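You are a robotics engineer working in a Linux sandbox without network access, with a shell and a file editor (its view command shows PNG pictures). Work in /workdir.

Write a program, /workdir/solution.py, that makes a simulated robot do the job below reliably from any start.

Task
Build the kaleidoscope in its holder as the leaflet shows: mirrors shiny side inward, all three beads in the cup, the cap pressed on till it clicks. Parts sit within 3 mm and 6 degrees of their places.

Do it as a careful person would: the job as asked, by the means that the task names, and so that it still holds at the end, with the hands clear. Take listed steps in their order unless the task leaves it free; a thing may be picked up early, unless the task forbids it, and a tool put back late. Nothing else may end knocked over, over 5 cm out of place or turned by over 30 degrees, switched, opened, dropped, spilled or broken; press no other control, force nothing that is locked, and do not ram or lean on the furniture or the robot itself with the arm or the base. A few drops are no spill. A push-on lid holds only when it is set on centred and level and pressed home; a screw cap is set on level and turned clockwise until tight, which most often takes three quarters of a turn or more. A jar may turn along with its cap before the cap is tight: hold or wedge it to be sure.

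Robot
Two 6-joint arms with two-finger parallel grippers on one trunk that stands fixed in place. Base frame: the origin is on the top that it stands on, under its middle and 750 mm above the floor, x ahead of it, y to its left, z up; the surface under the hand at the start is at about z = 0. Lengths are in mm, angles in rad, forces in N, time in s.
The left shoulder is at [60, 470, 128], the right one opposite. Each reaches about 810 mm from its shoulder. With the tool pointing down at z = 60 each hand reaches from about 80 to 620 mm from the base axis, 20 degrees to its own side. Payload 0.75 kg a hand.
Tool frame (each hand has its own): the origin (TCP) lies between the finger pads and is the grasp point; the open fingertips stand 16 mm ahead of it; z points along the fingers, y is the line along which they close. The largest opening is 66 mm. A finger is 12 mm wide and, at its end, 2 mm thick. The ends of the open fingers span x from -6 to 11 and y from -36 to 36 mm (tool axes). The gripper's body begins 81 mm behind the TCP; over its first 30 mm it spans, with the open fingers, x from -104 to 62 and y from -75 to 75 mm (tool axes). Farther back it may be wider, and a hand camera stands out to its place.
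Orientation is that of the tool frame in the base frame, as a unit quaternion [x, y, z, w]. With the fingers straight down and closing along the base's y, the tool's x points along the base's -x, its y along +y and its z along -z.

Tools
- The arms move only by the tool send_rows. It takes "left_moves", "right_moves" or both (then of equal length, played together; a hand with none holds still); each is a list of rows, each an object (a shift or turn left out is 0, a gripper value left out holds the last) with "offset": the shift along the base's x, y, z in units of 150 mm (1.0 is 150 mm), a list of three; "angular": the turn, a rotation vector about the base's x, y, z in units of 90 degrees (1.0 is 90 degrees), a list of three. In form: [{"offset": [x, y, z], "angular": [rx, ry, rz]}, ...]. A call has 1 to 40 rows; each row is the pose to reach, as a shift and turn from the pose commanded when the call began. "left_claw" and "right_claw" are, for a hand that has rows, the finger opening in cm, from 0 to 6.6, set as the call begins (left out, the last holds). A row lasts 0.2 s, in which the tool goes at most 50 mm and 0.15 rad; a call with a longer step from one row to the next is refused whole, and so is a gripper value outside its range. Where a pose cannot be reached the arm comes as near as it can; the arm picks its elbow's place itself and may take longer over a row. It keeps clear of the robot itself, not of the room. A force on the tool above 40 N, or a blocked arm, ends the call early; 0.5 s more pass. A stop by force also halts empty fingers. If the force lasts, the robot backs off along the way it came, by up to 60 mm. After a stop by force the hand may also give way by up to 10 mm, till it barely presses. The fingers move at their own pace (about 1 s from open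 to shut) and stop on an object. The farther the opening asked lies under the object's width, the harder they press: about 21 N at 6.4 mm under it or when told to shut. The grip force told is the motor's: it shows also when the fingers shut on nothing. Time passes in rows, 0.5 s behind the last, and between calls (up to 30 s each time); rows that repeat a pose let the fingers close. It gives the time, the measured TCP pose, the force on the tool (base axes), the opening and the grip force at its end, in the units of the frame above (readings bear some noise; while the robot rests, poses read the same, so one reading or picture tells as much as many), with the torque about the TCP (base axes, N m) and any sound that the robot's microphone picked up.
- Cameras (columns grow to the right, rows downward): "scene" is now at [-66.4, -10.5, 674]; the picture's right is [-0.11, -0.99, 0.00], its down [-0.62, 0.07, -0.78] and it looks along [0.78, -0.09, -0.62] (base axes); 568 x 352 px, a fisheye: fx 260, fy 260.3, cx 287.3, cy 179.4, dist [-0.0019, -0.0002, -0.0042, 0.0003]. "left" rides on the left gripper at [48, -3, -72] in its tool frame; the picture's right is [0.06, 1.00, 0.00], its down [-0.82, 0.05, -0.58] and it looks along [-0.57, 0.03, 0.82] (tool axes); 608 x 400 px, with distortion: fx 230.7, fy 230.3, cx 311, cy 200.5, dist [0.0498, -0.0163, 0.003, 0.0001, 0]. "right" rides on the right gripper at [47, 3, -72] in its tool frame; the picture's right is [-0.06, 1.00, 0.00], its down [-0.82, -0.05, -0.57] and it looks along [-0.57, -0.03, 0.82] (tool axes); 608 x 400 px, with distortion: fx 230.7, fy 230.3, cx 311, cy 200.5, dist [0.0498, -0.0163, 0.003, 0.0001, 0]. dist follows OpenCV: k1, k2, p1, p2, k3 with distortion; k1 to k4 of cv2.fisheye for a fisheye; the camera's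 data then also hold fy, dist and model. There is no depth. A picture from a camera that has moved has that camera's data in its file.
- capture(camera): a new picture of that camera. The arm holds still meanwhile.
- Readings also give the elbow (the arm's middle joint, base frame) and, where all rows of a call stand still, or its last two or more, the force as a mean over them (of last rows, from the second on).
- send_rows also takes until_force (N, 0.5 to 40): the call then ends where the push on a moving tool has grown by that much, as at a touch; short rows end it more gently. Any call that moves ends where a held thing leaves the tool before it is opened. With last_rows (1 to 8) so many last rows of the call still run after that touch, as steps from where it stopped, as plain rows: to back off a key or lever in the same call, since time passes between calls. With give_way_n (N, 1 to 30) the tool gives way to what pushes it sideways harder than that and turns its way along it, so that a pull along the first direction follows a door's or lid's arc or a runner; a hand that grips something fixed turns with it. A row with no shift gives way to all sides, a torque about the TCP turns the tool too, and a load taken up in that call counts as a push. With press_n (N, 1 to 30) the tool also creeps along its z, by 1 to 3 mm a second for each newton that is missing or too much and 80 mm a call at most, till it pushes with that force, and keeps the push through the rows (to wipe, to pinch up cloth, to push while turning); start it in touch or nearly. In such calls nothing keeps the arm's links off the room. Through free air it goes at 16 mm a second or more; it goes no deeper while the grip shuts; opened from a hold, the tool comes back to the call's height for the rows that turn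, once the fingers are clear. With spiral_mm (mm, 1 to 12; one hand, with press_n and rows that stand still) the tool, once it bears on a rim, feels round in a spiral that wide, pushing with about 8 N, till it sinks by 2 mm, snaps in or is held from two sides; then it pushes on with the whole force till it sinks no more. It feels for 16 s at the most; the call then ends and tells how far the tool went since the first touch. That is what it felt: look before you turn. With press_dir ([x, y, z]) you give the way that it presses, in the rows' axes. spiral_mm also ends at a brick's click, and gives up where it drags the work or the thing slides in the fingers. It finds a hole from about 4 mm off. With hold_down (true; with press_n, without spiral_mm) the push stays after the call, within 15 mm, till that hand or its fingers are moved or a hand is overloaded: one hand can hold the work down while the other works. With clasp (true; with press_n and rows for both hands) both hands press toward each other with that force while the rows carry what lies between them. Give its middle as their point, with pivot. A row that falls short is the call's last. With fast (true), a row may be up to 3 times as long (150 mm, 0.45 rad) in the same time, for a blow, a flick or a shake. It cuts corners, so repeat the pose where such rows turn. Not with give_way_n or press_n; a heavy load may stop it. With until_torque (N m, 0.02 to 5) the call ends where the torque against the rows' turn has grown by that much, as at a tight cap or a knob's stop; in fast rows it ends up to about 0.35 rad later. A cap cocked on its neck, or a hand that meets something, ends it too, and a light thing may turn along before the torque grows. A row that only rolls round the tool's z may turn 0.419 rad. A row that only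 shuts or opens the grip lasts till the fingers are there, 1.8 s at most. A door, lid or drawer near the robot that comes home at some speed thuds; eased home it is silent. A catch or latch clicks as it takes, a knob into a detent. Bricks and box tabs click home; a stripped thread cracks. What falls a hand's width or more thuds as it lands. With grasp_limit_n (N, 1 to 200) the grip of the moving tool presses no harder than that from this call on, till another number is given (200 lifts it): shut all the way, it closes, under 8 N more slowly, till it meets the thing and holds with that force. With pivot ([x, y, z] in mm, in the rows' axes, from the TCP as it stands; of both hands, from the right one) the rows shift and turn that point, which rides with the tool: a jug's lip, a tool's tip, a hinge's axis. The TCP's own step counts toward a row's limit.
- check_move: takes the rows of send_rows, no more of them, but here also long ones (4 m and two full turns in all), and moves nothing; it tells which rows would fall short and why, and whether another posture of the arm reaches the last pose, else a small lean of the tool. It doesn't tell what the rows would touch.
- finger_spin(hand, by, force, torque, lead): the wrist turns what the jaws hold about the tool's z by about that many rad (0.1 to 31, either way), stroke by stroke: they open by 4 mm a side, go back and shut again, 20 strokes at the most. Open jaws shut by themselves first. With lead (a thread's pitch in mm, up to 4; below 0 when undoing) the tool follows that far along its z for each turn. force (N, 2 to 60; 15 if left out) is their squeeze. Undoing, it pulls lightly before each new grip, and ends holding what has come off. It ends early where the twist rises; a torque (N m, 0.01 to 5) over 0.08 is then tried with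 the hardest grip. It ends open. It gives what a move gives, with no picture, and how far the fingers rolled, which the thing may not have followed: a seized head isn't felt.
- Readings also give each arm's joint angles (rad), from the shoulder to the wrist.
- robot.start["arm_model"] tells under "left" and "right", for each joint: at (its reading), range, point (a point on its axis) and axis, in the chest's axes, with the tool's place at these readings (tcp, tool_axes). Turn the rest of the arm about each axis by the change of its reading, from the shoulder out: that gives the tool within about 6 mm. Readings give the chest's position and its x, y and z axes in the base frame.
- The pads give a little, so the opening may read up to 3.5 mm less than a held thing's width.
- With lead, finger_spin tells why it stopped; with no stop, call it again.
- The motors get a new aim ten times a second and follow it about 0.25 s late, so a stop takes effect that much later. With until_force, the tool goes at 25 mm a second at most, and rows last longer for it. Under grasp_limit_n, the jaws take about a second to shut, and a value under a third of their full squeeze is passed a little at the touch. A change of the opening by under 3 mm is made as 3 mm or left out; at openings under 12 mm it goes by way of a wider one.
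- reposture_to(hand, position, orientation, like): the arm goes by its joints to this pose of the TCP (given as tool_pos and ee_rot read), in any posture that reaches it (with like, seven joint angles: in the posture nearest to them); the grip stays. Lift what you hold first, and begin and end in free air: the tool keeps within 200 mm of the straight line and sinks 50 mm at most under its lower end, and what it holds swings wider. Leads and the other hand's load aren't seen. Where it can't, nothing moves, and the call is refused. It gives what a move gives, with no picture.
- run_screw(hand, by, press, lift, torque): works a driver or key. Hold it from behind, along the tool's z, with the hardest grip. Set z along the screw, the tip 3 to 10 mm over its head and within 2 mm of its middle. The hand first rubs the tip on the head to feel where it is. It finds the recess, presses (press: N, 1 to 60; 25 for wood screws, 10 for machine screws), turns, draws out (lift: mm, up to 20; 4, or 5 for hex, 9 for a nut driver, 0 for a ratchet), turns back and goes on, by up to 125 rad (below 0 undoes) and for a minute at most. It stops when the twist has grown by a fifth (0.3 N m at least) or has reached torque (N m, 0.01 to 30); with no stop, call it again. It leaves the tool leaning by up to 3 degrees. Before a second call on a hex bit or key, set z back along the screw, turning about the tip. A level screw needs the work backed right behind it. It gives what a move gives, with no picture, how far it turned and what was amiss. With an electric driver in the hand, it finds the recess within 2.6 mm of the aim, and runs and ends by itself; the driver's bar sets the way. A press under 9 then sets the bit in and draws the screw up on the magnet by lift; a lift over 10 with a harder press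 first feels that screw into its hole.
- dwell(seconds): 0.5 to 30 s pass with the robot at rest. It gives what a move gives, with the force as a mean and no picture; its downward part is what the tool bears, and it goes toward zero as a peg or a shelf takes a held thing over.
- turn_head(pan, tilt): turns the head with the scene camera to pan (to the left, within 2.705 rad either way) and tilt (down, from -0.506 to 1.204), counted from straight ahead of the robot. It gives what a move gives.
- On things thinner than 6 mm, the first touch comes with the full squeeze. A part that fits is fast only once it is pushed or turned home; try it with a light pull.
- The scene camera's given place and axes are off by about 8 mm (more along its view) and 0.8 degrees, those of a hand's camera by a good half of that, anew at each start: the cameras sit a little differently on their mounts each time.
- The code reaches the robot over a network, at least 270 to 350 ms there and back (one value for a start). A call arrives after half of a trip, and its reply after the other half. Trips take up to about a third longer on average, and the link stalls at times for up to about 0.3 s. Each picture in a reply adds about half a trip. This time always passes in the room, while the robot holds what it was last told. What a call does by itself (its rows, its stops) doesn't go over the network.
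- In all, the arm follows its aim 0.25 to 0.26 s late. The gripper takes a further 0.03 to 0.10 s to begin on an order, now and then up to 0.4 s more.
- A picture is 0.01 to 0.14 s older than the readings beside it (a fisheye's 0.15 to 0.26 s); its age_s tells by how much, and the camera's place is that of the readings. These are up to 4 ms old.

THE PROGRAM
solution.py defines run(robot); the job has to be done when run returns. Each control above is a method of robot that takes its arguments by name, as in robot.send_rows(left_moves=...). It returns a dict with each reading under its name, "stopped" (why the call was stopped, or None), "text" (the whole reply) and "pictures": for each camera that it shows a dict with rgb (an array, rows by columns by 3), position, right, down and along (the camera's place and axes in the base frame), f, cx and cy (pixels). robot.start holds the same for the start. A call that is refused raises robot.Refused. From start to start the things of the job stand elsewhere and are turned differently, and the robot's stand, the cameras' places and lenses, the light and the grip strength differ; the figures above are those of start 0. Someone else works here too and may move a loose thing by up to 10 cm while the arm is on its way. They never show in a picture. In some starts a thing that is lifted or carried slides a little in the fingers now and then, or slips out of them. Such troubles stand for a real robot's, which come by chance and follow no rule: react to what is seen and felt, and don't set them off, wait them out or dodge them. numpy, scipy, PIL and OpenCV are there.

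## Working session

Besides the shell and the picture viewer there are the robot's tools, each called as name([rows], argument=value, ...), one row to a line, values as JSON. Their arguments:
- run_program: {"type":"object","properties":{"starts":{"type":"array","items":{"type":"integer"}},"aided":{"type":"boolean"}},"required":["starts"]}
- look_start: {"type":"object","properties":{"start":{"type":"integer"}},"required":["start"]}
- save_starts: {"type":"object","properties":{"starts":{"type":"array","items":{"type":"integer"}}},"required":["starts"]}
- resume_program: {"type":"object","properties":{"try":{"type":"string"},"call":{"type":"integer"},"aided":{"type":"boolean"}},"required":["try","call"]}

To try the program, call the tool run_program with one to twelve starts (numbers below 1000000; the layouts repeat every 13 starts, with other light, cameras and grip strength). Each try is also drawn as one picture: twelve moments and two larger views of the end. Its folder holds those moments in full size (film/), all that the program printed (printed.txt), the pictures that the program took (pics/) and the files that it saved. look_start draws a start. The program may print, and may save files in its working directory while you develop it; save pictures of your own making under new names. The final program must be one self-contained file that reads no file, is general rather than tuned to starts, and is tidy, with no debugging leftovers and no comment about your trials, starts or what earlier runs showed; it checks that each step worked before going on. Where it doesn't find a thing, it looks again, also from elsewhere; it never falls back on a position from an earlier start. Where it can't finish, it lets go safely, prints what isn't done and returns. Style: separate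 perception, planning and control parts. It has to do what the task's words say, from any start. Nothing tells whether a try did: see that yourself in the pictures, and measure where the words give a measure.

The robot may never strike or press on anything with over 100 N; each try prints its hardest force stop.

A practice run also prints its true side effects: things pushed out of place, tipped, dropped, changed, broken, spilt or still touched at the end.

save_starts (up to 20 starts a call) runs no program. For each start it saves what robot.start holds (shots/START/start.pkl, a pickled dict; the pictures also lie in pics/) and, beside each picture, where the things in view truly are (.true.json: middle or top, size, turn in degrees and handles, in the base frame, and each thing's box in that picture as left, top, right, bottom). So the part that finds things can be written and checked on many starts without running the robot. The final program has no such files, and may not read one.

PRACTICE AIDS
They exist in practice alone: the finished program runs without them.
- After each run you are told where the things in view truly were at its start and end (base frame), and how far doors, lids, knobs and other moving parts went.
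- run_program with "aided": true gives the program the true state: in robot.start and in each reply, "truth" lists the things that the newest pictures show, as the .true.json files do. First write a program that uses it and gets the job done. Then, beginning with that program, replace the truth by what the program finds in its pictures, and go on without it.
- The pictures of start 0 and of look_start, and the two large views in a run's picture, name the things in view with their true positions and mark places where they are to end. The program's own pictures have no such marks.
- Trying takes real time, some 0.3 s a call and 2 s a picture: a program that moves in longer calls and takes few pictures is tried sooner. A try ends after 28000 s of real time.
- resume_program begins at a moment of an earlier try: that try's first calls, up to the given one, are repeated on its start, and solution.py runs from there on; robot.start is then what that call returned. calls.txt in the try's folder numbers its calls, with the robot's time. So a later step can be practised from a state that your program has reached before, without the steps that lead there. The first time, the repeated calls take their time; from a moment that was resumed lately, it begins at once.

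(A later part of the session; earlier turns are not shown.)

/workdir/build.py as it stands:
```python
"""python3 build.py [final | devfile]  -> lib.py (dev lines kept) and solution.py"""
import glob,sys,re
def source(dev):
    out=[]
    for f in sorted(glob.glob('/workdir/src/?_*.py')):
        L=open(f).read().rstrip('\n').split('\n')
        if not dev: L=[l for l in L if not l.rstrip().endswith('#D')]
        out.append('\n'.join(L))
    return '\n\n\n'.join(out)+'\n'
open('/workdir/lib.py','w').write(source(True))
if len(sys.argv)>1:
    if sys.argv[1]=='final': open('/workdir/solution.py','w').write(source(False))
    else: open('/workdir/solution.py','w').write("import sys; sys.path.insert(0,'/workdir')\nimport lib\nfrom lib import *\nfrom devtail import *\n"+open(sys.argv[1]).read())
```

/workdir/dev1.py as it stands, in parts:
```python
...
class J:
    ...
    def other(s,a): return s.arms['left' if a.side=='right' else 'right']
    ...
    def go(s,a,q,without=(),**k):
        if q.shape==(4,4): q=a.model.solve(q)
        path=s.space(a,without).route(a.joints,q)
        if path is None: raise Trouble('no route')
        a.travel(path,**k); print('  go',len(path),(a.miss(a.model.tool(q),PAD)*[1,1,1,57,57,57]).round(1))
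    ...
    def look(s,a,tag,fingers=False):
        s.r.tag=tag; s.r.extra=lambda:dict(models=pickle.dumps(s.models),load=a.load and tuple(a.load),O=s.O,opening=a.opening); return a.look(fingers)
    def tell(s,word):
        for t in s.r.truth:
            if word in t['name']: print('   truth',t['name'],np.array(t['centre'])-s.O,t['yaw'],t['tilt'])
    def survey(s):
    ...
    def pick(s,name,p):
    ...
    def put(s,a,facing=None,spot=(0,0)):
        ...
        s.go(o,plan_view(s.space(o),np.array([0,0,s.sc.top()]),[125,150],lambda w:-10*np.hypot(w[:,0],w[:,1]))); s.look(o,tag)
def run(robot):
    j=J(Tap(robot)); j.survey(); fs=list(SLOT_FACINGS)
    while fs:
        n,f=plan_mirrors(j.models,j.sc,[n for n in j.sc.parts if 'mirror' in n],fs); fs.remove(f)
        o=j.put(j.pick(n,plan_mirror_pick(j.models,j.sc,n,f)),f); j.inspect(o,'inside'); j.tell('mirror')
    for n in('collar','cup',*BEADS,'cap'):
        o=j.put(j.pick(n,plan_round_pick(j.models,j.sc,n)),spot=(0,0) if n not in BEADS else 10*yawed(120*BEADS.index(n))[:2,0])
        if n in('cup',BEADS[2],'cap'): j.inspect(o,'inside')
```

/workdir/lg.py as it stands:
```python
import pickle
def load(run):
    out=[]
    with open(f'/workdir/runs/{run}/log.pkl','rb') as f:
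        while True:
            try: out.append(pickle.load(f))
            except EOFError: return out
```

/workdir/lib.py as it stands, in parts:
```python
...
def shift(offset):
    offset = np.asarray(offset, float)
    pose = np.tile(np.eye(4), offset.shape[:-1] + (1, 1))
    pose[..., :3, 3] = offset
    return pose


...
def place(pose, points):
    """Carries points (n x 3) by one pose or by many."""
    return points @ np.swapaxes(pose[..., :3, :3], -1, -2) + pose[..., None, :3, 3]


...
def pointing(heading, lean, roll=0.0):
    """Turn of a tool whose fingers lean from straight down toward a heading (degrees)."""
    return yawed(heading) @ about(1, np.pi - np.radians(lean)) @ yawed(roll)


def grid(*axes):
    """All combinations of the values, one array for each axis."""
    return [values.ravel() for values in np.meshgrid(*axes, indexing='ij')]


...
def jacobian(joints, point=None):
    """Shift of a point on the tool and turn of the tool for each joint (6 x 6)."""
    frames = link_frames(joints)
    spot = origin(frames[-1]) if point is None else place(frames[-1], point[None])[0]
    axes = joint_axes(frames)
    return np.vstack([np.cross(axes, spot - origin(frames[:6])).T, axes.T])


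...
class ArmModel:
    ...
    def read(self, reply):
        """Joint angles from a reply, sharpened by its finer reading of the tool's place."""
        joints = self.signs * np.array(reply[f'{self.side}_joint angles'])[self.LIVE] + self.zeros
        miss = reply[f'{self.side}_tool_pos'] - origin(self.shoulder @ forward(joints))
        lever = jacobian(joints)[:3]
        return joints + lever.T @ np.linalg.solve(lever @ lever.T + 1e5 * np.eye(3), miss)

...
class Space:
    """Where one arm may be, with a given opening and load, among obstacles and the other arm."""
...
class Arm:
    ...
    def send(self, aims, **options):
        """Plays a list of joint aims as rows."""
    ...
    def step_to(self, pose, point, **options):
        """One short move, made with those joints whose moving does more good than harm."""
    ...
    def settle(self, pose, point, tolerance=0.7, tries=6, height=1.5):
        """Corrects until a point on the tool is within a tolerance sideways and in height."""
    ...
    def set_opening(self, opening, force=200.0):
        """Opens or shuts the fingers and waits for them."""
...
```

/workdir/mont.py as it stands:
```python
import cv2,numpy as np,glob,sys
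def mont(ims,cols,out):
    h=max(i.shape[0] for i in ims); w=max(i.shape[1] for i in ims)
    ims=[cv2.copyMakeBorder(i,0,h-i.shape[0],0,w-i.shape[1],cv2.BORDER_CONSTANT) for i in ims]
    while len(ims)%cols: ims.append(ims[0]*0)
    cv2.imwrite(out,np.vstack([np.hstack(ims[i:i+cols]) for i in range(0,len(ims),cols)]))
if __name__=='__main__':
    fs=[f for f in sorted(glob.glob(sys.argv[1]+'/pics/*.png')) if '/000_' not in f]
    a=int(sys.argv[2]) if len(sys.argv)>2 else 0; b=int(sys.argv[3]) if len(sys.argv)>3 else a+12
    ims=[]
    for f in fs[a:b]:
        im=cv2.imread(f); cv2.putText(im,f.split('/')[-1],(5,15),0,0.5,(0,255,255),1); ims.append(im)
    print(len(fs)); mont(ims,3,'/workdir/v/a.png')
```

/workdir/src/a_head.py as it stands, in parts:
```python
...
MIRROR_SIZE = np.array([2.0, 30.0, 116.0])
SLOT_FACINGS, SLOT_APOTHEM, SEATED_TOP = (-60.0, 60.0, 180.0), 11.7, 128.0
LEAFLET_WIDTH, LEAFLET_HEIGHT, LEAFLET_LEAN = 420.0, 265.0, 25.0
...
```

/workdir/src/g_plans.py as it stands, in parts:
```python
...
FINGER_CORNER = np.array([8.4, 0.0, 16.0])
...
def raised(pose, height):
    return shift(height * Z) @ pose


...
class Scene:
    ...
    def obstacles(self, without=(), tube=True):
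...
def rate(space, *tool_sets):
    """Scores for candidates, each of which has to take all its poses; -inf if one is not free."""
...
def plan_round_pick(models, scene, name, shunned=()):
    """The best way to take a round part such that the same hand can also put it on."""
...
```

run_program(starts=[14,20,21,24,17,23,16,19], aided=true)

```text
start 14: the program ran to its end; ended at 65 s after 30 calls; force stops 0; side effects: none; picture: runs/013_start14/film.png
truly, at the start (base frame, mm): mirror strip middle [459.0, -145.0, 67.0], turned 90.0 degrees; mirror strip middle [459.0, -205.0, 67.0], turned 90.0 degrees; mirror strip middle [459.0, -265.0, 67.0], turned 90.0 degrees; grip collar middle [566.0, -37.0, 20.0], turned -175.0 degrees; bead cup middle [389.0, -44.0, 27.0], turned 12.0 degrees; glass bead middle [504.0, 94.0, 17.0], turned -124.0 degrees; glass bead middle [621.0, 53.0, 17.0], turned -167.0 degrees; glass bead middle [617.0, 125.0, 17.0], turned 126.0 degrees; end cap middle [414.0, 299.0, 30.0], turned 10.0 degrees; kaleidoscope leaflet middle [212.0, 70.0, 133.0], turned 87.0 degrees; kaleidoscope tube middle [470.0, 25.0, 75.0], turned 90.0 degrees; kaleidoscope board middle [530.0, 25.0, 22.0], turned 90.0 degrees
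truly, at the end (base frame, mm): mirror strip middle [459.0, -145.0, 67.0], turned 90.0 degrees; mirror strip middle [459.0, -205.0, 67.0], turned 90.0 degrees; mirror strip middle [459.0, -265.0, 67.0], turned 90.0 degrees; grip collar middle [566.0, -37.0, 20.0], turned -175.0 degrees; bead cup middle [389.0, -44.0, 27.0], turned 12.0 degrees; glass bead middle [621.0, 53.0, 17.0], turned -167.0 degrees; glass bead middle [617.0, 125.0, 17.0], turned 126.0 degrees; end cap middle [414.0, 299.0, 30.0], turned 10.0 degrees; kaleidoscope leaflet middle [212.0, 70.0, 133.0], turned 87.0 degrees; kaleidoscope tube middle [470.0, 25.0, 75.0], turned 90.0 degrees
  go 2 [ 0.3 -2.1  0.8  0.2 -0.3 -0.2]
  go 2 [-0.4 -1.8 -2.   0.2 -0.  -0.3]
  go 2 [ 2.4  2.7 -2.5  0.2  0.2  0.4]
  go 2 [ 1.2  1.9 -1.4  0.3 -0.1  0. ]
  go 2 [-0.   0.7 -1.1 -0.1  0.3  0.4]
  go 2 [ 0.2 -0.5 -0.5 -0.1  0.3  0.1]
  go 2 [-0.4  0.9  1.6  0.3 -0.1  0.3]
  go 2 [-1.1  0.4 -0.4 -0.2  0.1  0.1]
  go 2 [-0.4 -1.3 -1.7 -0.2  0.3 -0.2]
  go 2 [-0.2  1.4 -0.2  0.2  0.2 -0. ]
  go 3 [-0.   1.1  0.6 -0.1  0.  -0.1]
  go 3 [ 0.6 -0.6 -1.8 -0.2  0.1 -0.1]

start 20: the program ran to its end; ended at 71 s after 31 calls; force stops 0; side effects: none; picture: runs/013_start20/film.png
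truly, at the start (base frame, mm): mirror strip middle [459.0, -245.0, 67.0], turned 90.0 degrees; mirror strip middle [459.0, -305.0, 67.0], turned 90.0 degrees; mirror strip middle [459.0, -365.0, 67.0], turned 90.0 degrees; grip collar middle [518.0, -333.0, 20.0], turned 88.0 degrees; bead cup middle [427.0, 54.0, 27.0], turned 21.0 degrees; glass bead middle [648.0, -137.0, 17.0], turned -89.0 degrees; glass bead middle [608.0, 240.0, 17.0], turned -106.0 degrees; glass bead middle [503.0, 109.0, 17.0], turned 48.0 degrees; end cap middle [472.0, 233.0, 30.0], turned 10.0 degrees; kaleidoscope leaflet middle [171.0, -96.0, 133.0], turned 88.0 degrees; kaleidoscope tube middle [470.0, -75.0, 75.0], turned 90.0 degrees; kaleidoscope board middle [530.0, -75.0, 22.0], turned 90.0 degrees
truly, at the end (base frame, mm): mirror strip middle [459.0, -245.0, 67.0], turned 90.0 degrees; mirror strip middle [459.0, -305.0, 67.0], turned 90.0 degrees; mirror strip middle [459.0, -365.0, 67.0], turned 90.0 degrees; grip collar middle [518.0, -333.0, 20.0], turned 88.0 degrees; bead cup middle [427.0, 54.0, 27.0], turned 21.0 degrees; glass bead middle [608.0, 240.0, 17.0], turned -106.0 degrees; glass bead middle [503.0, 109.0, 17.0], turned 48.0 degrees; end cap middle [472.0, 233.0, 30.0], turned 10.0 degrees; kaleidoscope tube middle [470.0, -75.0, 75.0], turned 90.0 degrees; kaleidoscope leaflet middle [171.0, -96.0, 133.0], turned 88.0 degrees; kaleidoscope board middle [530.0, -75.0, 22.0], turned 90.0 degrees
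  go 2 [-0.4 -3.1 -1.4 -0.1 -0.1 -0.2]
  go 2 [-1.5 -0.4 -0.3  0.4  0.2 -0.2]
  go 2 [ 0.1  1.3 -0.   0.1  0.2 -0.1]
  go 2 [ 1.4  1.7 -0.9  0.2  0.1  0.2]
  go 2 [-0.3  1.3 -1.1 -0.   0.2  0.2]
  go 2 [ 1.5  0.2 -1.9  0.1  0.2  0.2]
  go 2 [ 0.4  0.7  1.2  0.  -0.3 -0.1]
  go 2 [-0.4  0.7 -1.3 -0.3 -0.   0.2]
  go 2 [ 0.3 -0.3 -1.1 -0.2  0.  -0.1]
  go 2 [-0.5 -0.5 -0.2  0.1  0.3 -0. ]
  go 3 [-0.2 -0.   1.5  0.3 -0.1  0.3]
  go 3 [ 0.7  0.6 -1.6  0.1  0.1  0.2]

start 21: the program ran to its end; ended at 76 s after 32 calls; force stops 0; side effects: none; picture: runs/013_start21/film.png
truly, at the start (base frame, mm): mirror strip middle [459.0, -145.0, 67.0], turned 90.0 degrees; mirror strip middle [459.0, -205.0, 67.0], turned 90.0 degrees; mirror strip middle [459.0, -265.0, 67.0], turned 90.0 degrees; grip collar middle [594.0, 19.0, 20.0], turned -130.0 degrees; bead cup middle [399.0, -27.0, 27.0], turned -100.0 degrees; glass bead middle [583.0, 321.0, 17.0], turned 52.0 degrees; glass bead middle [582.0, 253.0, 17.0], turned -170.0 degrees; glass bead middle [543.0, 138.0, 17.0], turned -149.0 degrees; end cap middle [465.0, 219.0, 30.0], turned -64.0 degrees; kaleidoscope leaflet middle [213.0, 25.0, 133.0], turned 87.0 degrees; kaleidoscope tube middle [470.0, 25.0, 75.0], turned 90.0 degrees; kaleidoscope board middle [530.0, 25.0, 22.0], turned 90.0 degrees
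truly, at the end (base frame, mm): mirror strip middle [459.0, -145.0, 67.0], turned 90.0 degrees; mirror strip middle [459.0, -205.0, 67.0], turned 90.0 degrees; mirror strip middle [459.0, -265.0, 67.0], turned 90.0 degrees; grip collar middle [594.0, 19.0, 20.0], turned -130.0 degrees; bead cup middle [399.0, -27.0, 27.0], turned -100.0 degrees; glass bead middle [583.0, 321.0, 17.0], turned 52.0 degrees; glass bead middle [582.0, 253.0, 17.0], turned -170.0 degrees; glass bead middle [543.0, 138.0, 17.0], turned -149.0 degrees; end cap middle [465.0, 219.0, 30.0], turned -64.0 degrees; kaleidoscope tube middle [470.0, 25.0, 75.0], turned 90.0 degrees
  go 2 [-1.2 -0.5  1.2 -0.2  0.1 -0.1]
  go 2 [-1.4  0.5  1.  -0.1  0.   0. ]
  go 2 [ 0.6 -0.4 -1.3 -0.2 -0.2 -0.1]
  go 2 [-0.   1.7 -0.5  0.4  0.3  0.3]
  go 2 [-1.   0.1 -0.7 -0.3  0.4  0.1]
  go 2 [ 0.4  1.3 -1.   0.1  0.2  0.3]
  go 2 [-0.6  1.9  0.5  0.3 -0.1  0.1]
  go 2 [-1.2  0.8 -0.3  0.1 -0.   0.3]
  go 2 [ 0.6 -2.3 -1.3 -0.2  0.1 -0.2]
  go 2 [-2.1  0.8 -0.6 -0.   0.3  0.1]
  go 3 [-0.3 -1.5 -2.1  0.   0.1 -0.2]
  go 2 [ 0.7 -1.6 -2.2 -0.1  0.2 -0.1]

start 24: the program ran to its end; ended at 83 s after 32 calls; force stops 0; side effects: none; picture: runs/013_start24/film.png
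truly, at the start (base frame, mm): mirror strip middle [459.0, -195.0, 67.0], turned 90.0 degrees; mirror strip middle [459.0, -255.0, 67.0], turned 90.0 degrees; mirror strip middle [459.0, -315.0, 67.0], turned 90.0 degrees; grip collar middle [529.0, -130.0, 20.0], turned -171.0 degrees; bead cup middle [392.0, -38.0, 27.0], turned -141.0 degrees; glass bead middle [601.0, 297.0, 17.0], turned -39.0 degrees; glass bead middle [501.0, 132.0, 17.0], turned 13.0 degrees; glass bead middle [584.0, -24.0, 17.0], turned 150.0 degrees; end cap middle [343.0, 213.0, 26.0], turned -107.0 degrees; kaleidoscope leaflet middle [175.0, -18.0, 133.0], turned 86.0 degrees; kaleidoscope tube middle [470.0, -25.0, 75.0], turned 90.0 degrees; kaleidoscope board middle [530.0, -25.0, 22.0], turned 90.0 degrees
truly, at the end (base frame, mm): mirror strip middle [459.0, -195.0, 67.0], turned 90.0 degrees; mirror strip middle [459.0, -255.0, 67.0], turned 90.0 degrees; mirror strip middle [459.0, -315.0, 67.0], turned 90.0 degrees; grip collar middle [529.0, -130.0, 20.0], turned -171.0 degrees; bead cup middle [392.0, -38.0, 27.0], turned -141.0 degrees; glass bead middle [601.0, 297.0, 17.0], turned -39.0 degrees; glass bead middle [501.0, 132.0, 17.0], turned 13.0 degrees; end cap middle [343.0, 213.0, 26.0], turned -107.0 degrees; kaleidoscope tube middle [470.0, -25.0, 75.0], turned 90.0 degrees
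  go 2 [-0.2  0.3  1.2  0.  -0.2 -0. ]
  go 2 [ 0.1 -0.4 -0.2  0.2  0.1 -0.4]
  go 2 [ 0.6  2.3  2.6  0.  -0.3 -0.2]
  go 2 [-1.3 -0.7 -0.  -0.3  0.2 -0.1]
  go 2 [-0.4  2.8 -0.6  0.2  0.2 -0.1]
  go 2 [ 0.8  0.5 -1.2 -0.3  0.1  0. ]
  go 2 [ 1.6 -1.1 -0.7 -0.2 -0.3 -0. ]
  go 2 [-0.6  0.4  1.7 -0.2 -0.1 -0.1]
  go 2 [ 0.2  0.2 -1.  -0.1 -0.3  0.1]
  go 2 [-1.6  0.2 -1.3 -0.2  0.4  0.1]
  go 3 [-1.1 -1.   0.8  0.  -0.1 -0.1]
  go 3 [ 1.1  1.6 -1.9  0.1  0.2  0.1]

start 17: the program ran to its end; ended at 78 s after 32 calls; force stops 0; side effects: none; picture: runs/013_start17/film.png
truly, at the start (base frame, mm): mirror strip middle [459.0, -145.0, 67.0], turned 90.0 degrees; mirror strip middle [459.0, -205.0, 67.0], turned 90.0 degrees; mirror strip middle [459.0, -265.0, 67.0], turned 90.0 degrees; grip collar middle [634.0, 73.0, 20.0], turned 118.0 degrees; bead cup middle [340.0, 175.0, 22.0], turned 169.0 degrees; glass bead middle [561.0, 52.0, 17.0], turned 66.0 degrees; glass bead middle [601.0, 183.0, 17.0], turned -150.0 degrees; end cap middle [458.0, 257.0, 30.0], turned -133.0 degrees; kaleidoscope leaflet middle [188.0, -27.0, 133.0], turned 88.0 degrees; kaleidoscope tube middle [470.0, 25.0, 75.0], turned 90.0 degrees; kaleidoscope board middle [530.0, 25.0, 22.0], turned 90.0 degrees
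truly, at the end (base frame, mm): mirror strip middle [459.0, -145.0, 67.0], turned 90.0 degrees; mirror strip middle [459.0, -205.0, 67.0], turned 90.0 degrees; mirror strip middle [459.0, -265.0, 67.0], turned 90.0 degrees; grip collar middle [634.0, 73.0, 20.0], turned 118.0 degrees; bead cup middle [340.0, 175.0, 22.0], turned 169.0 degrees; glass bead middle [601.0, 183.0, 17.0], turned -150.0 degrees; glass bead middle [551.0, 345.0, 17.0], turned -95.0 degrees; end cap middle [458.0, 257.0, 30.0], turned -133.0 degrees; kaleidoscope tube middle [470.0, 25.0, 75.0], turned 90.0 degrees
  go 2 [-0.7 -1.1  0.2 -0.4 -0.2 -0.3]
  go 2 [-1.3 -0.2 -0.2  0.   0.2 -0.2]
  go 2 [-0.8 -0.7 -1.1 -0.   0.   0.1]
  go 2 [ 0.1  2.8 -0.4  0.3  0.4  0.1]
  go 2 [-0.   0.6  0.3 -0.2  0.3  0.2]
  go 2 [-0.5 -1.7 -1.5 -0.2  0.1  0.2]
  go 2 [-1.5  3.4  0.7  0.3 -0.1  0.1]
  go 2 [-1.3  0.3  1.7 -0.  -0.2  0.3]
  go 2 [ 1.  -2.6  1.2 -0.2 -0.1 -0.4]
  go 2 [-2.5  1.1  0.4  0.1  0.2  0.1]
  go 3 [-0.1  0.1  1.3  0.1 -0.1 -0.2]
  go 3 [ 1.2 -0.9 -2.  -0.1  0.3 -0.3]

start 23: the program ran to its end; ended at 86 s after 33 calls; force stops 0; side effects: none; picture: runs/013_start23/film.png
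truly, at the start (base frame, mm): mirror strip middle [459.0, -145.0, 67.0], turned 90.0 degrees; mirror strip middle [459.0, -205.0, 67.0], turned 90.0 degrees; mirror strip middle [459.0, -265.0, 67.0], turned 90.0 degrees; grip collar middle [610.0, -1.0, 20.0], turned 25.0 degrees; bead cup middle [340.0, 266.0, 22.0], turned 92.0 degrees; glass bead middle [535.0, -72.0, 17.0], turned 16.0 degrees; glass bead middle [615.0, 69.0, 17.0], turned 72.0 degrees; glass bead middle [516.0, 241.0, 17.0], turned 148.0 degrees; end cap middle [392.0, 103.0, 30.0], turned 103.0 degrees; kaleidoscope leaflet middle [184.0, -32.0, 133.0], turned 91.0 degrees; kaleidoscope tube middle [470.0, 25.0, 75.0], turned 90.0 degrees; kaleidoscope board middle [530.0, 25.0, 22.0], turned 90.0 degrees
truly, at the end (base frame, mm): mirror strip middle [459.0, -145.0, 67.0], turned 90.0 degrees; mirror strip middle [459.0, -205.0, 67.0], turned 90.0 degrees; mirror strip middle [459.0, -265.0, 67.0], turned 90.0 degrees; grip collar middle [610.0, -1.0, 20.0], turned 25.0 degrees; bead cup middle [340.0, 266.0, 22.0], turned 92.0 degrees; glass bead middle [615.0, 69.0, 17.0], turned 72.0 degrees; glass bead middle [516.0, 241.0, 17.0], turned 148.0 degrees; end cap middle [392.0, 103.0, 30.0], turned 103.0 degrees; kaleidoscope tube middle [470.0, 25.0, 75.0], turned 90.0 degrees
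  go 2 [-1.8 -1.5  0.3 -0.  -0.  -0.4]
  go 2 [-2.1 -0.6  4.7 -0.2 -0.3 -0.2]
  go 2 [-0.6 -0.4 -1.8  0.  -0.   0. ]
  go 2 [-2.4 -0.9 -0.1 -0.   0.6 -0.2]
  go 2 [ 0.1  1.9 -0.4  0.2  0.1  0.1]
  go 2 [ 0.1 -0.5 -2.4  0.4 -0.  -0.1]
  go 2 [ 2.6 -1.8 -1.3 -0.  -0.3 -0. ]
  go 2 [-0.2  0.3  3.  -0.1 -0.1  0. ]
  go 2 [-1.7  1.4 -2.6  0.1  0.3  0.4]
  go 2 [ 0.2 -1.5  0.2 -0.4  0.2  0.1]
  go 3 [ 0.9  0.  -0.9  0.2 -0.1 -0.1]
  go 2 [ 0.9 -1.5 -2.3  0.1 -0.1 -0.2]

start 16: the program ran to its end; ended at 68 s after 31 calls; force stops 0; side effects: none; picture: runs/013_start16/film.png
truly, at the start (base frame, mm): mirror strip middle [459.0, -245.0, 67.0], turned 90.0 degrees; mirror strip middle [459.0, -305.0, 67.0], turned 90.0 degrees; mirror strip middle [459.0, -365.0, 67.0], turned 90.0 degrees; grip collar middle [608.0, -199.0, 20.0], turned -168.0 degrees; bead cup middle [497.0, 65.0, 27.0], turned -98.0 degrees; glass bead middle [645.0, -80.0, 17.0], turned -118.0 degrees; glass bead middle [514.0, -171.0, 17.0], turned 133.0 degrees; glass bead middle [634.0, 147.0, 17.0], turned 87.0 degrees; end cap middle [376.0, -77.0, 30.0], turned 149.0 degrees; kaleidoscope tube middle [470.0, -75.0, 75.0], turned 90.0 degrees; kaleidoscope leaflet middle [176.0, 26.0, 133.0], turned 94.0 degrees; kaleidoscope board middle [530.0, -75.0, 22.0], turned 90.0 degrees
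truly, at the end (base frame, mm): mirror strip middle [459.0, -245.0, 67.0], turned 90.0 degrees; mirror strip middle [459.0, -305.0, 67.0], turned 90.0 degrees; mirror strip middle [459.0, -365.0, 67.0], turned 90.0 degrees; grip collar middle [608.0, -199.0, 20.0], turned -168.0 degrees; bead cup middle [497.0, 65.0, 27.0], turned -98.0 degrees; glass bead middle [645.0, -80.0, 17.0], turned -118.0 degrees; glass bead middle [634.0, 147.0, 17.0], turned 87.0 degrees; end cap middle [376.0, -77.0, 30.0], turned 149.0 degrees; kaleidoscope tube middle [470.0, -75.0, 75.0], turned 90.0 degrees; kaleidoscope board middle [530.0, -75.0, 22.0], turned 90.0 degrees
  go 2 [ 0.2 -1.7 -0.1  0.2 -0.1 -0.2]
  go 2 [-1.1 -0.2 -0.7  0.2  0.  -0.3]
  go 2 [ 0.2  1.8 -2.7  0.4  0.3  0.1]
  go 2 [-1.  -2.3  1.1 -0.1 -0.   0. ]
  go 2 [ 0.5  0.4  0.4 -0.2  0.1  0.3]
  go 2 [-0.3  2.8 -2.1  0.3  0.6  0.2]
  go 2 [ 0.5  2.3  1.2  0.3 -0.1 -0. ]
  go 2 [-1.2  1.   0.1 -0.4  0.4  0.3]
  go 2 [ 0.8  0.5 -1.8 -0.3  0.2 -0.1]
  go 2 [-0.8  0.6 -1.2 -0.3  0.5  0.1]
  go 3 [ 0.2 -0.4  1.  -0.1  0.  -0.1]
  go 3 [ 2.1  0.8 -0.9 -0.1  0.1  0.1]

start 19: the program ran to its end; ended at 79 s after 33 calls; force stops 0; side effects: none; picture: runs/013_start19/film.png
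truly, at the start (base frame, mm): mirror strip middle [459.0, -145.0, 67.0], turned 90.0 degrees; mirror strip middle [459.0, -205.0, 67.0], turned 90.0 degrees; mirror strip middle [459.0, -265.0, 67.0], turned 90.0 degrees; grip collar middle [506.0, -216.0, 20.0], turned -2.0 degrees; bead cup middle [388.0, 133.0, 27.0], turned -146.0 degrees; glass bead middle [540.0, -12.0, 17.0], turned -177.0 degrees; glass bead middle [544.0, 81.0, 17.0], turned -120.0 degrees; glass bead middle [555.0, -44.0, 17.0], turned -93.0 degrees; end cap middle [363.0, 6.0, 30.0], turned 156.0 degrees; kaleidoscope leaflet middle [170.0, 44.0, 133.0], turned 90.0 degrees; kaleidoscope tube middle [470.0, 25.0, 75.0], turned 90.0 degrees; kaleidoscope board middle [530.0, 25.0, 22.0], turned 90.0 degrees
truly, at the end (base frame, mm): mirror strip middle [459.0, -145.0, 67.0], turned 90.0 degrees; mirror strip middle [459.0, -205.0, 67.0], turned 90.0 degrees; mirror strip middle [459.0, -265.0, 67.0], turned 90.0 degrees; grip collar middle [506.0, -216.0, 20.0], turned -2.0 degrees; bead cup middle [388.0, 133.0, 27.0], turned -146.0 degrees; end cap middle [363.0, 6.0, 30.0], turned 156.0 degrees; kaleidoscope tube middle [470.0, 25.0, 75.0], turned 90.0 degrees
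  go 2 [-0.1 -2.2  1.  -0.3 -0.1 -0.3]
  go 2 [-0.1 -0.   2.1 -0.2 -0.2 -0. ]
  go 2 [-0.2 -0.6 -1.5  0.2  0.   0. ]
  go 2 [-0.3 -2.2 -0.7 -0.4 -0.1 -0.1]
  go 2 [ 1.6  2.6 -1.4  0.2  0.1 -0.1]
  go 2 [ 0.2 -1.9 -1.1 -0.3  0.3  0.1]
  go 2 [ 1.3  0.5  0.1 -0.1 -0.1  0.3]
  go 2 [-0.7 -0.5  1.1 -0.   0.   0.1]
  go 2 [-0.1 -2.7 -1.7 -0.4  0.2 -0.1]
  go 2 [-0.   3.  -0.4  0.1 -0.   0.2]
  go 3 [ 0.5  0.4  2.1  0.  -0.3  0.2]
  go 3 [ 1.7 -0.4 -2.5 -0.   0.3 -0.2]
```

```bash
ls -la --time-style=full-iso /workdir/runs/*/log.pkl
```

```text
-rw-r--r-- 1 agent agent 12500025 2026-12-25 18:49:09.394437345 +0000 /workdir/runs/004_start0/log.pkl
-rw-r--r-- 1 agent agent 69129825 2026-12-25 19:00:38.394462527 +0000 /workdir/runs/005_start0/log.pkl
-rw-r--r-- 1 agent agent 69113673 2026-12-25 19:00:36.106462444 +0000 /workdir/runs/005_start5/log.pkl
-rw-r--r-- 1 agent agent 21948502 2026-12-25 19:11:50.454487091 +0000 /workdir/runs/006_start1/log.pkl
-rw-r--r-- 1 agent agent 16143452 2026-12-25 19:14:36.854493172 +0000 /workdir/runs/007_start1/log.pkl
-rw-r--r-- 1 agent agent  2073687 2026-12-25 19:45:45.544759289 +0000 /workdir/runs/009_start0/log.pkl
-rw-r--r-- 1 agent agent  2686695 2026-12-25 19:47:00.246564202 +0000 /workdir/runs/010_start0/log.pkl
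-rw-r--r-- 1 agent agent  2686689 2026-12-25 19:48:19.722567106 +0000 /workdir/runs/011_start0/log.pkl
-rw-r--r-- 1 agent agent 96667956 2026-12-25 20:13:00.974621245 +0000 /workdir/runs/012_start0/log.pkl
-rw-r--r-- 1 agent agent 11551416 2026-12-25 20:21:05.723024427 +0000 /workdir/runs/013_start14/log.pkl
-rw-r--r-- 1 agent agent 11556474 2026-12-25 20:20:25.138637479 +0000 /workdir/runs/013_start16/log.pkl
-rw-r--r-- 1 agent agent 11561647 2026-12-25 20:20:41.494638077 +0000 /workdir/runs/013_start17/log.pkl
-rw-r--r-- 1 agent agent 11563083 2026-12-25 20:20:43.547631929 +0000 /workdir/runs/013_start19/log.pkl
-rw-r--r-- 1 agent agent 11558401 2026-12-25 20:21:10.039742800 +0000 /workdir/runs/013_start20/log.pkl
-rw-r--r-- 1 agent agent 11562165 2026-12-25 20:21:11.977915274 +0000 /workdir/runs/013_start21/log.pkl
-rw-r--r-- 1 agent agent 11567571 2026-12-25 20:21:28.979460791 +0000 /workdir/runs/013_start23/log.pkl
-rw-r--r-- 1 agent agent 11564273 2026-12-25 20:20:46.652845343 +0000 /workdir/runs/013_start24/log.pkl
```

```bash
cd /workdir; python3 - <<'E'
import cv2,numpy as np
from lg import load
from mont import mont
ims=[];hs=[]
for r in ['012_start0']+[f'013_start{s}' for s in (14,16,17,19,20,21,23,24)]:
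    L=[l for l in load(r) if l[0]=='capture'][:13]
    im=np.ascontiguousarray(L[0][3]['pictures']['scene']['rgb'][...,::-1]); cv2.putText(im,r,(5,15),0,0.5,(0,255,255),1); ims.append(im)
    if '013' in r:
      for k in(3,10):
        l=L[k]; im=np.ascontiguousarray(l[3]['pictures'][l[2]['camera']]['rgb'][...,::-1]); cv2.putText(im,r,(5,15),0,0.5,(0,255,255),1); hs.append(im)
mont(ims,3,'v/a.png'); mont(hs,4,'v/b.png')
E
```

```text
(no output)
```

View /workdir/v/a.png

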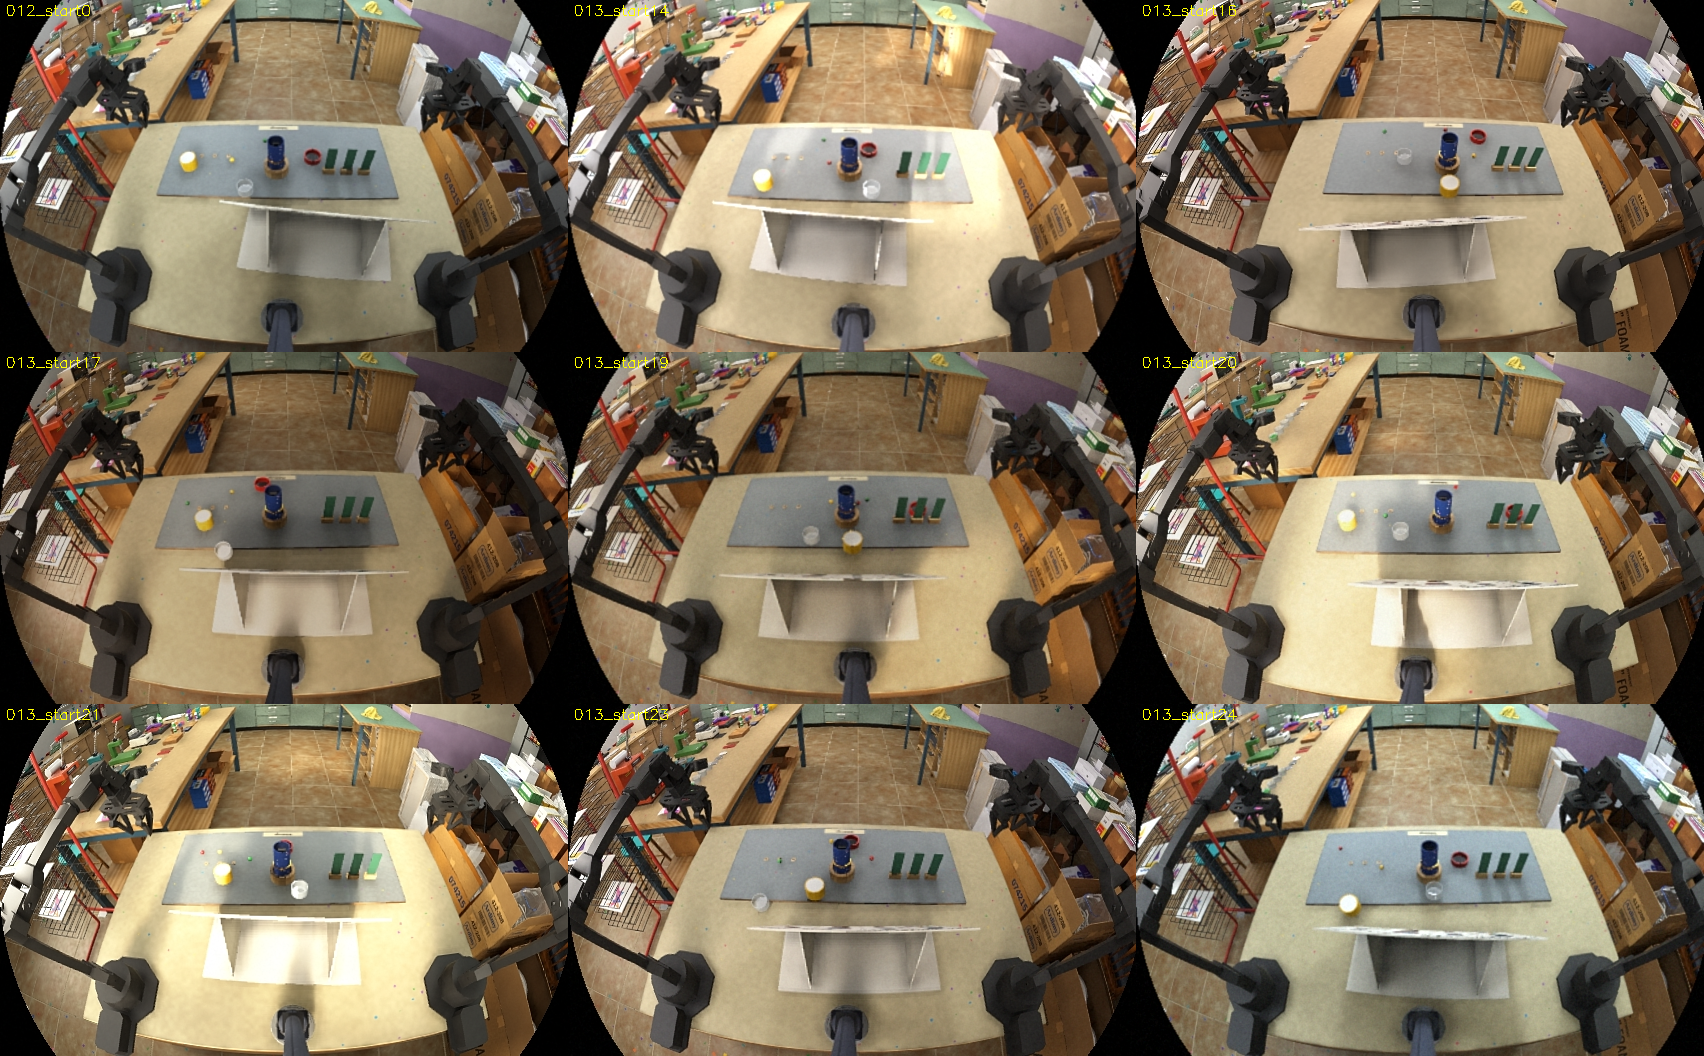

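View /workdir/v/b.png

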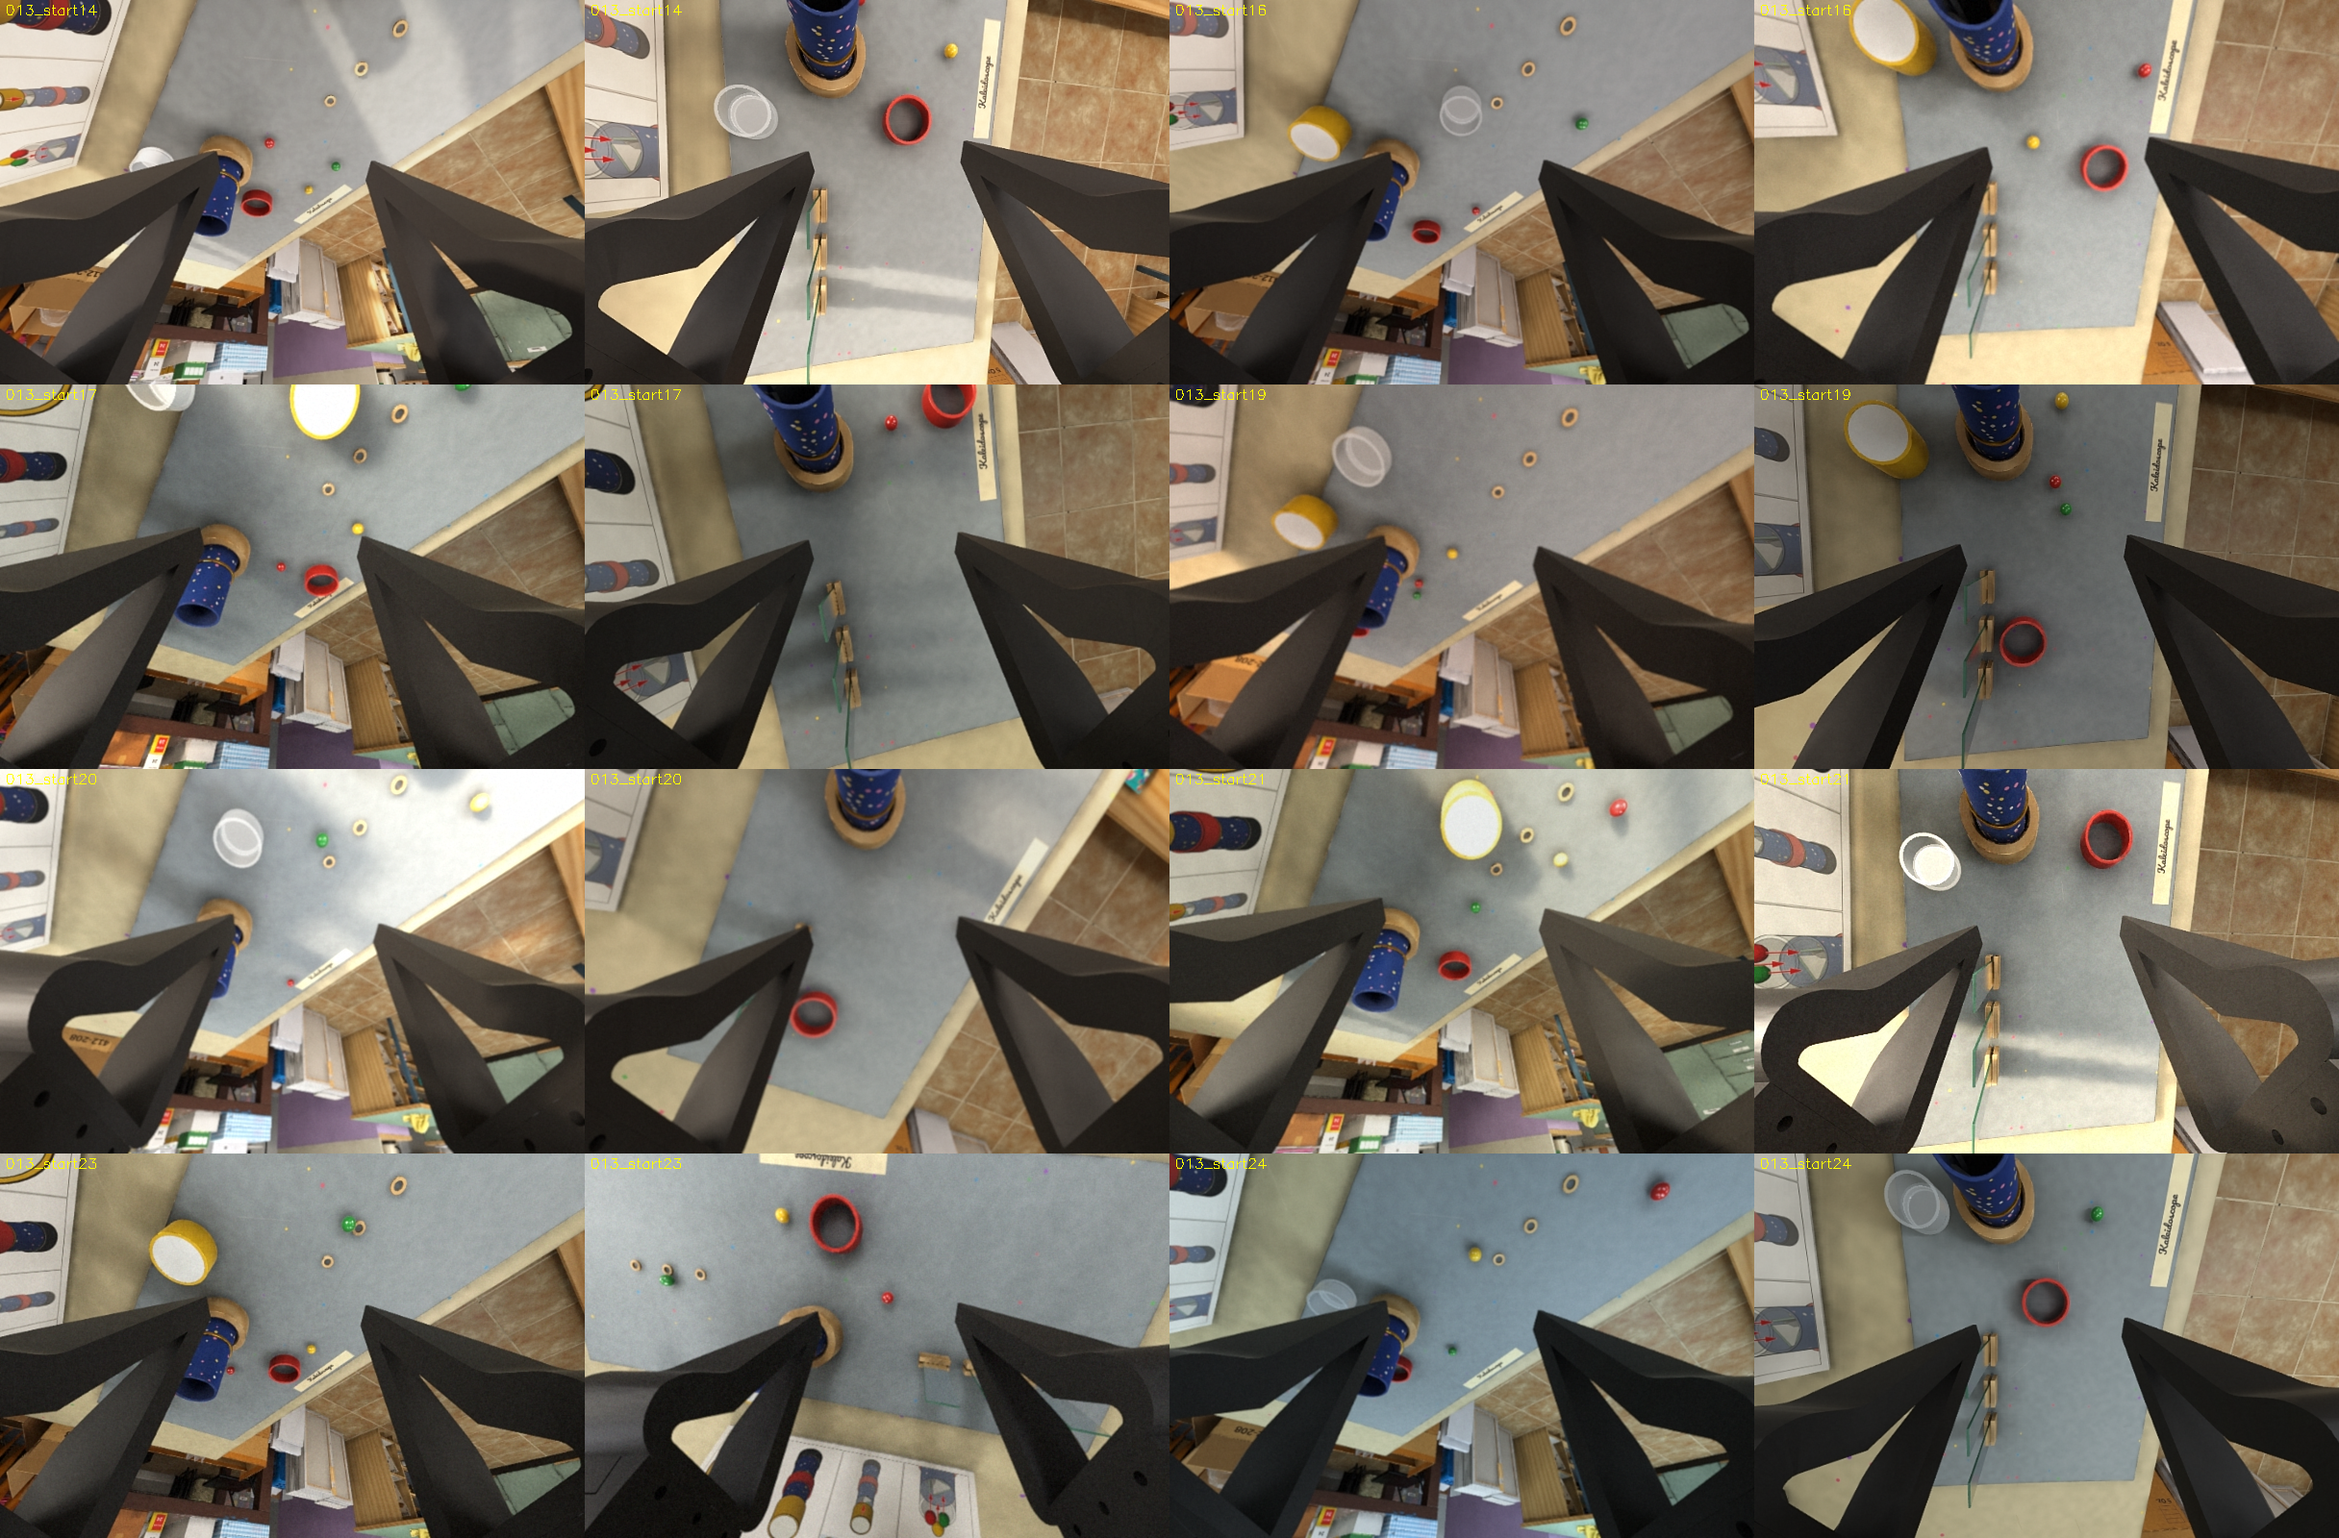

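```bash
cd /workdir; sed -i "s/^SEAT = .*/SEAT = {'collar': 87.0, 'cup': 152.0, 'cap': 153.5, **dict.fromkeys(BEADS, 172.0)}/" src/g_plans.py; sed -i "s/11.7, 128.0/11.7, 131.0/" src/a_head.py; python3 - <<'E'
s=open('dev1.py').read()
s=s[:s.index('def run(robot):')]+'''
def part1(robot):
    j=J(Tap(robot)); j.survey()
    for n in('cup','cap'):
        o=j.put(j.pick(n,plan_round_pick(j.models,j.sc,n)))
    return j,o
def run(robot):
    j,o=part1(robot); a=j.other(o)
    a.set_opening(0)
    hs,ls=grid(np.arange(-120,121,4),np.arange(0,50,2))
    T=shift([0,0,173.5])@pointing(hs,ls)@shift(-FINGER_CORNER)
    sp=Space(a.model,j.sc.obstacles(tube=False),0)
    sc=rate(sp,raised(T,20),T,raised(T,-8))-ls/40; t=T[sc.argmax()]; print('press',hs[sc.argmax()],ls[sc.argmax()])
    j.go(a,raised(t,20)); a.settle(raised(t,20),FINGER_CORNER,1.0,3); a.step_to(raised(t,4),FINGER_CORNER); a.settle(raised(t,4),FINGER_CORNER,1.0,2); a.step_to(raised(t,-1),FINGER_CORNER)
    print('call',j.r.n)
    base=a.aim.copy(); Jm=jacobian(a.joints,FINGER_CORNER)[:3]/1000
    dq=Jm.T@np.array([0,0,-1.])/a.STIFFNESS; print(dq*30, Jm@dq*30e3)
    for F in range(4,41,4):
        try: a.send(np.array([base+dq*(F-2),base+dq*F,base+dq*F]))
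        except Stopped as e: print(e); break
        print(F,place(a.tool,FINGER_CORNER[None]),a.force,[l for l in a.heard[-1].split('\\n') if not l.startswith(('left_','right_','chest','head','clock'))])
        j.look(o,'press'); j.tell('cap'); j.tell('tube')
    a.send(np.linspace(a.aim,base,5)); j.look(o,'pressed'); j.tell('cap'); j.tell('cup')
    a.step_to(raised(t,20),FINGER_CORNER); j.look(o,'pressed'); j.tell('cap'); j.tell('cup')
'''
open('dev3.py','w').write(s)
E
python3 build.py dev3.py
```

```text
(no output)
```

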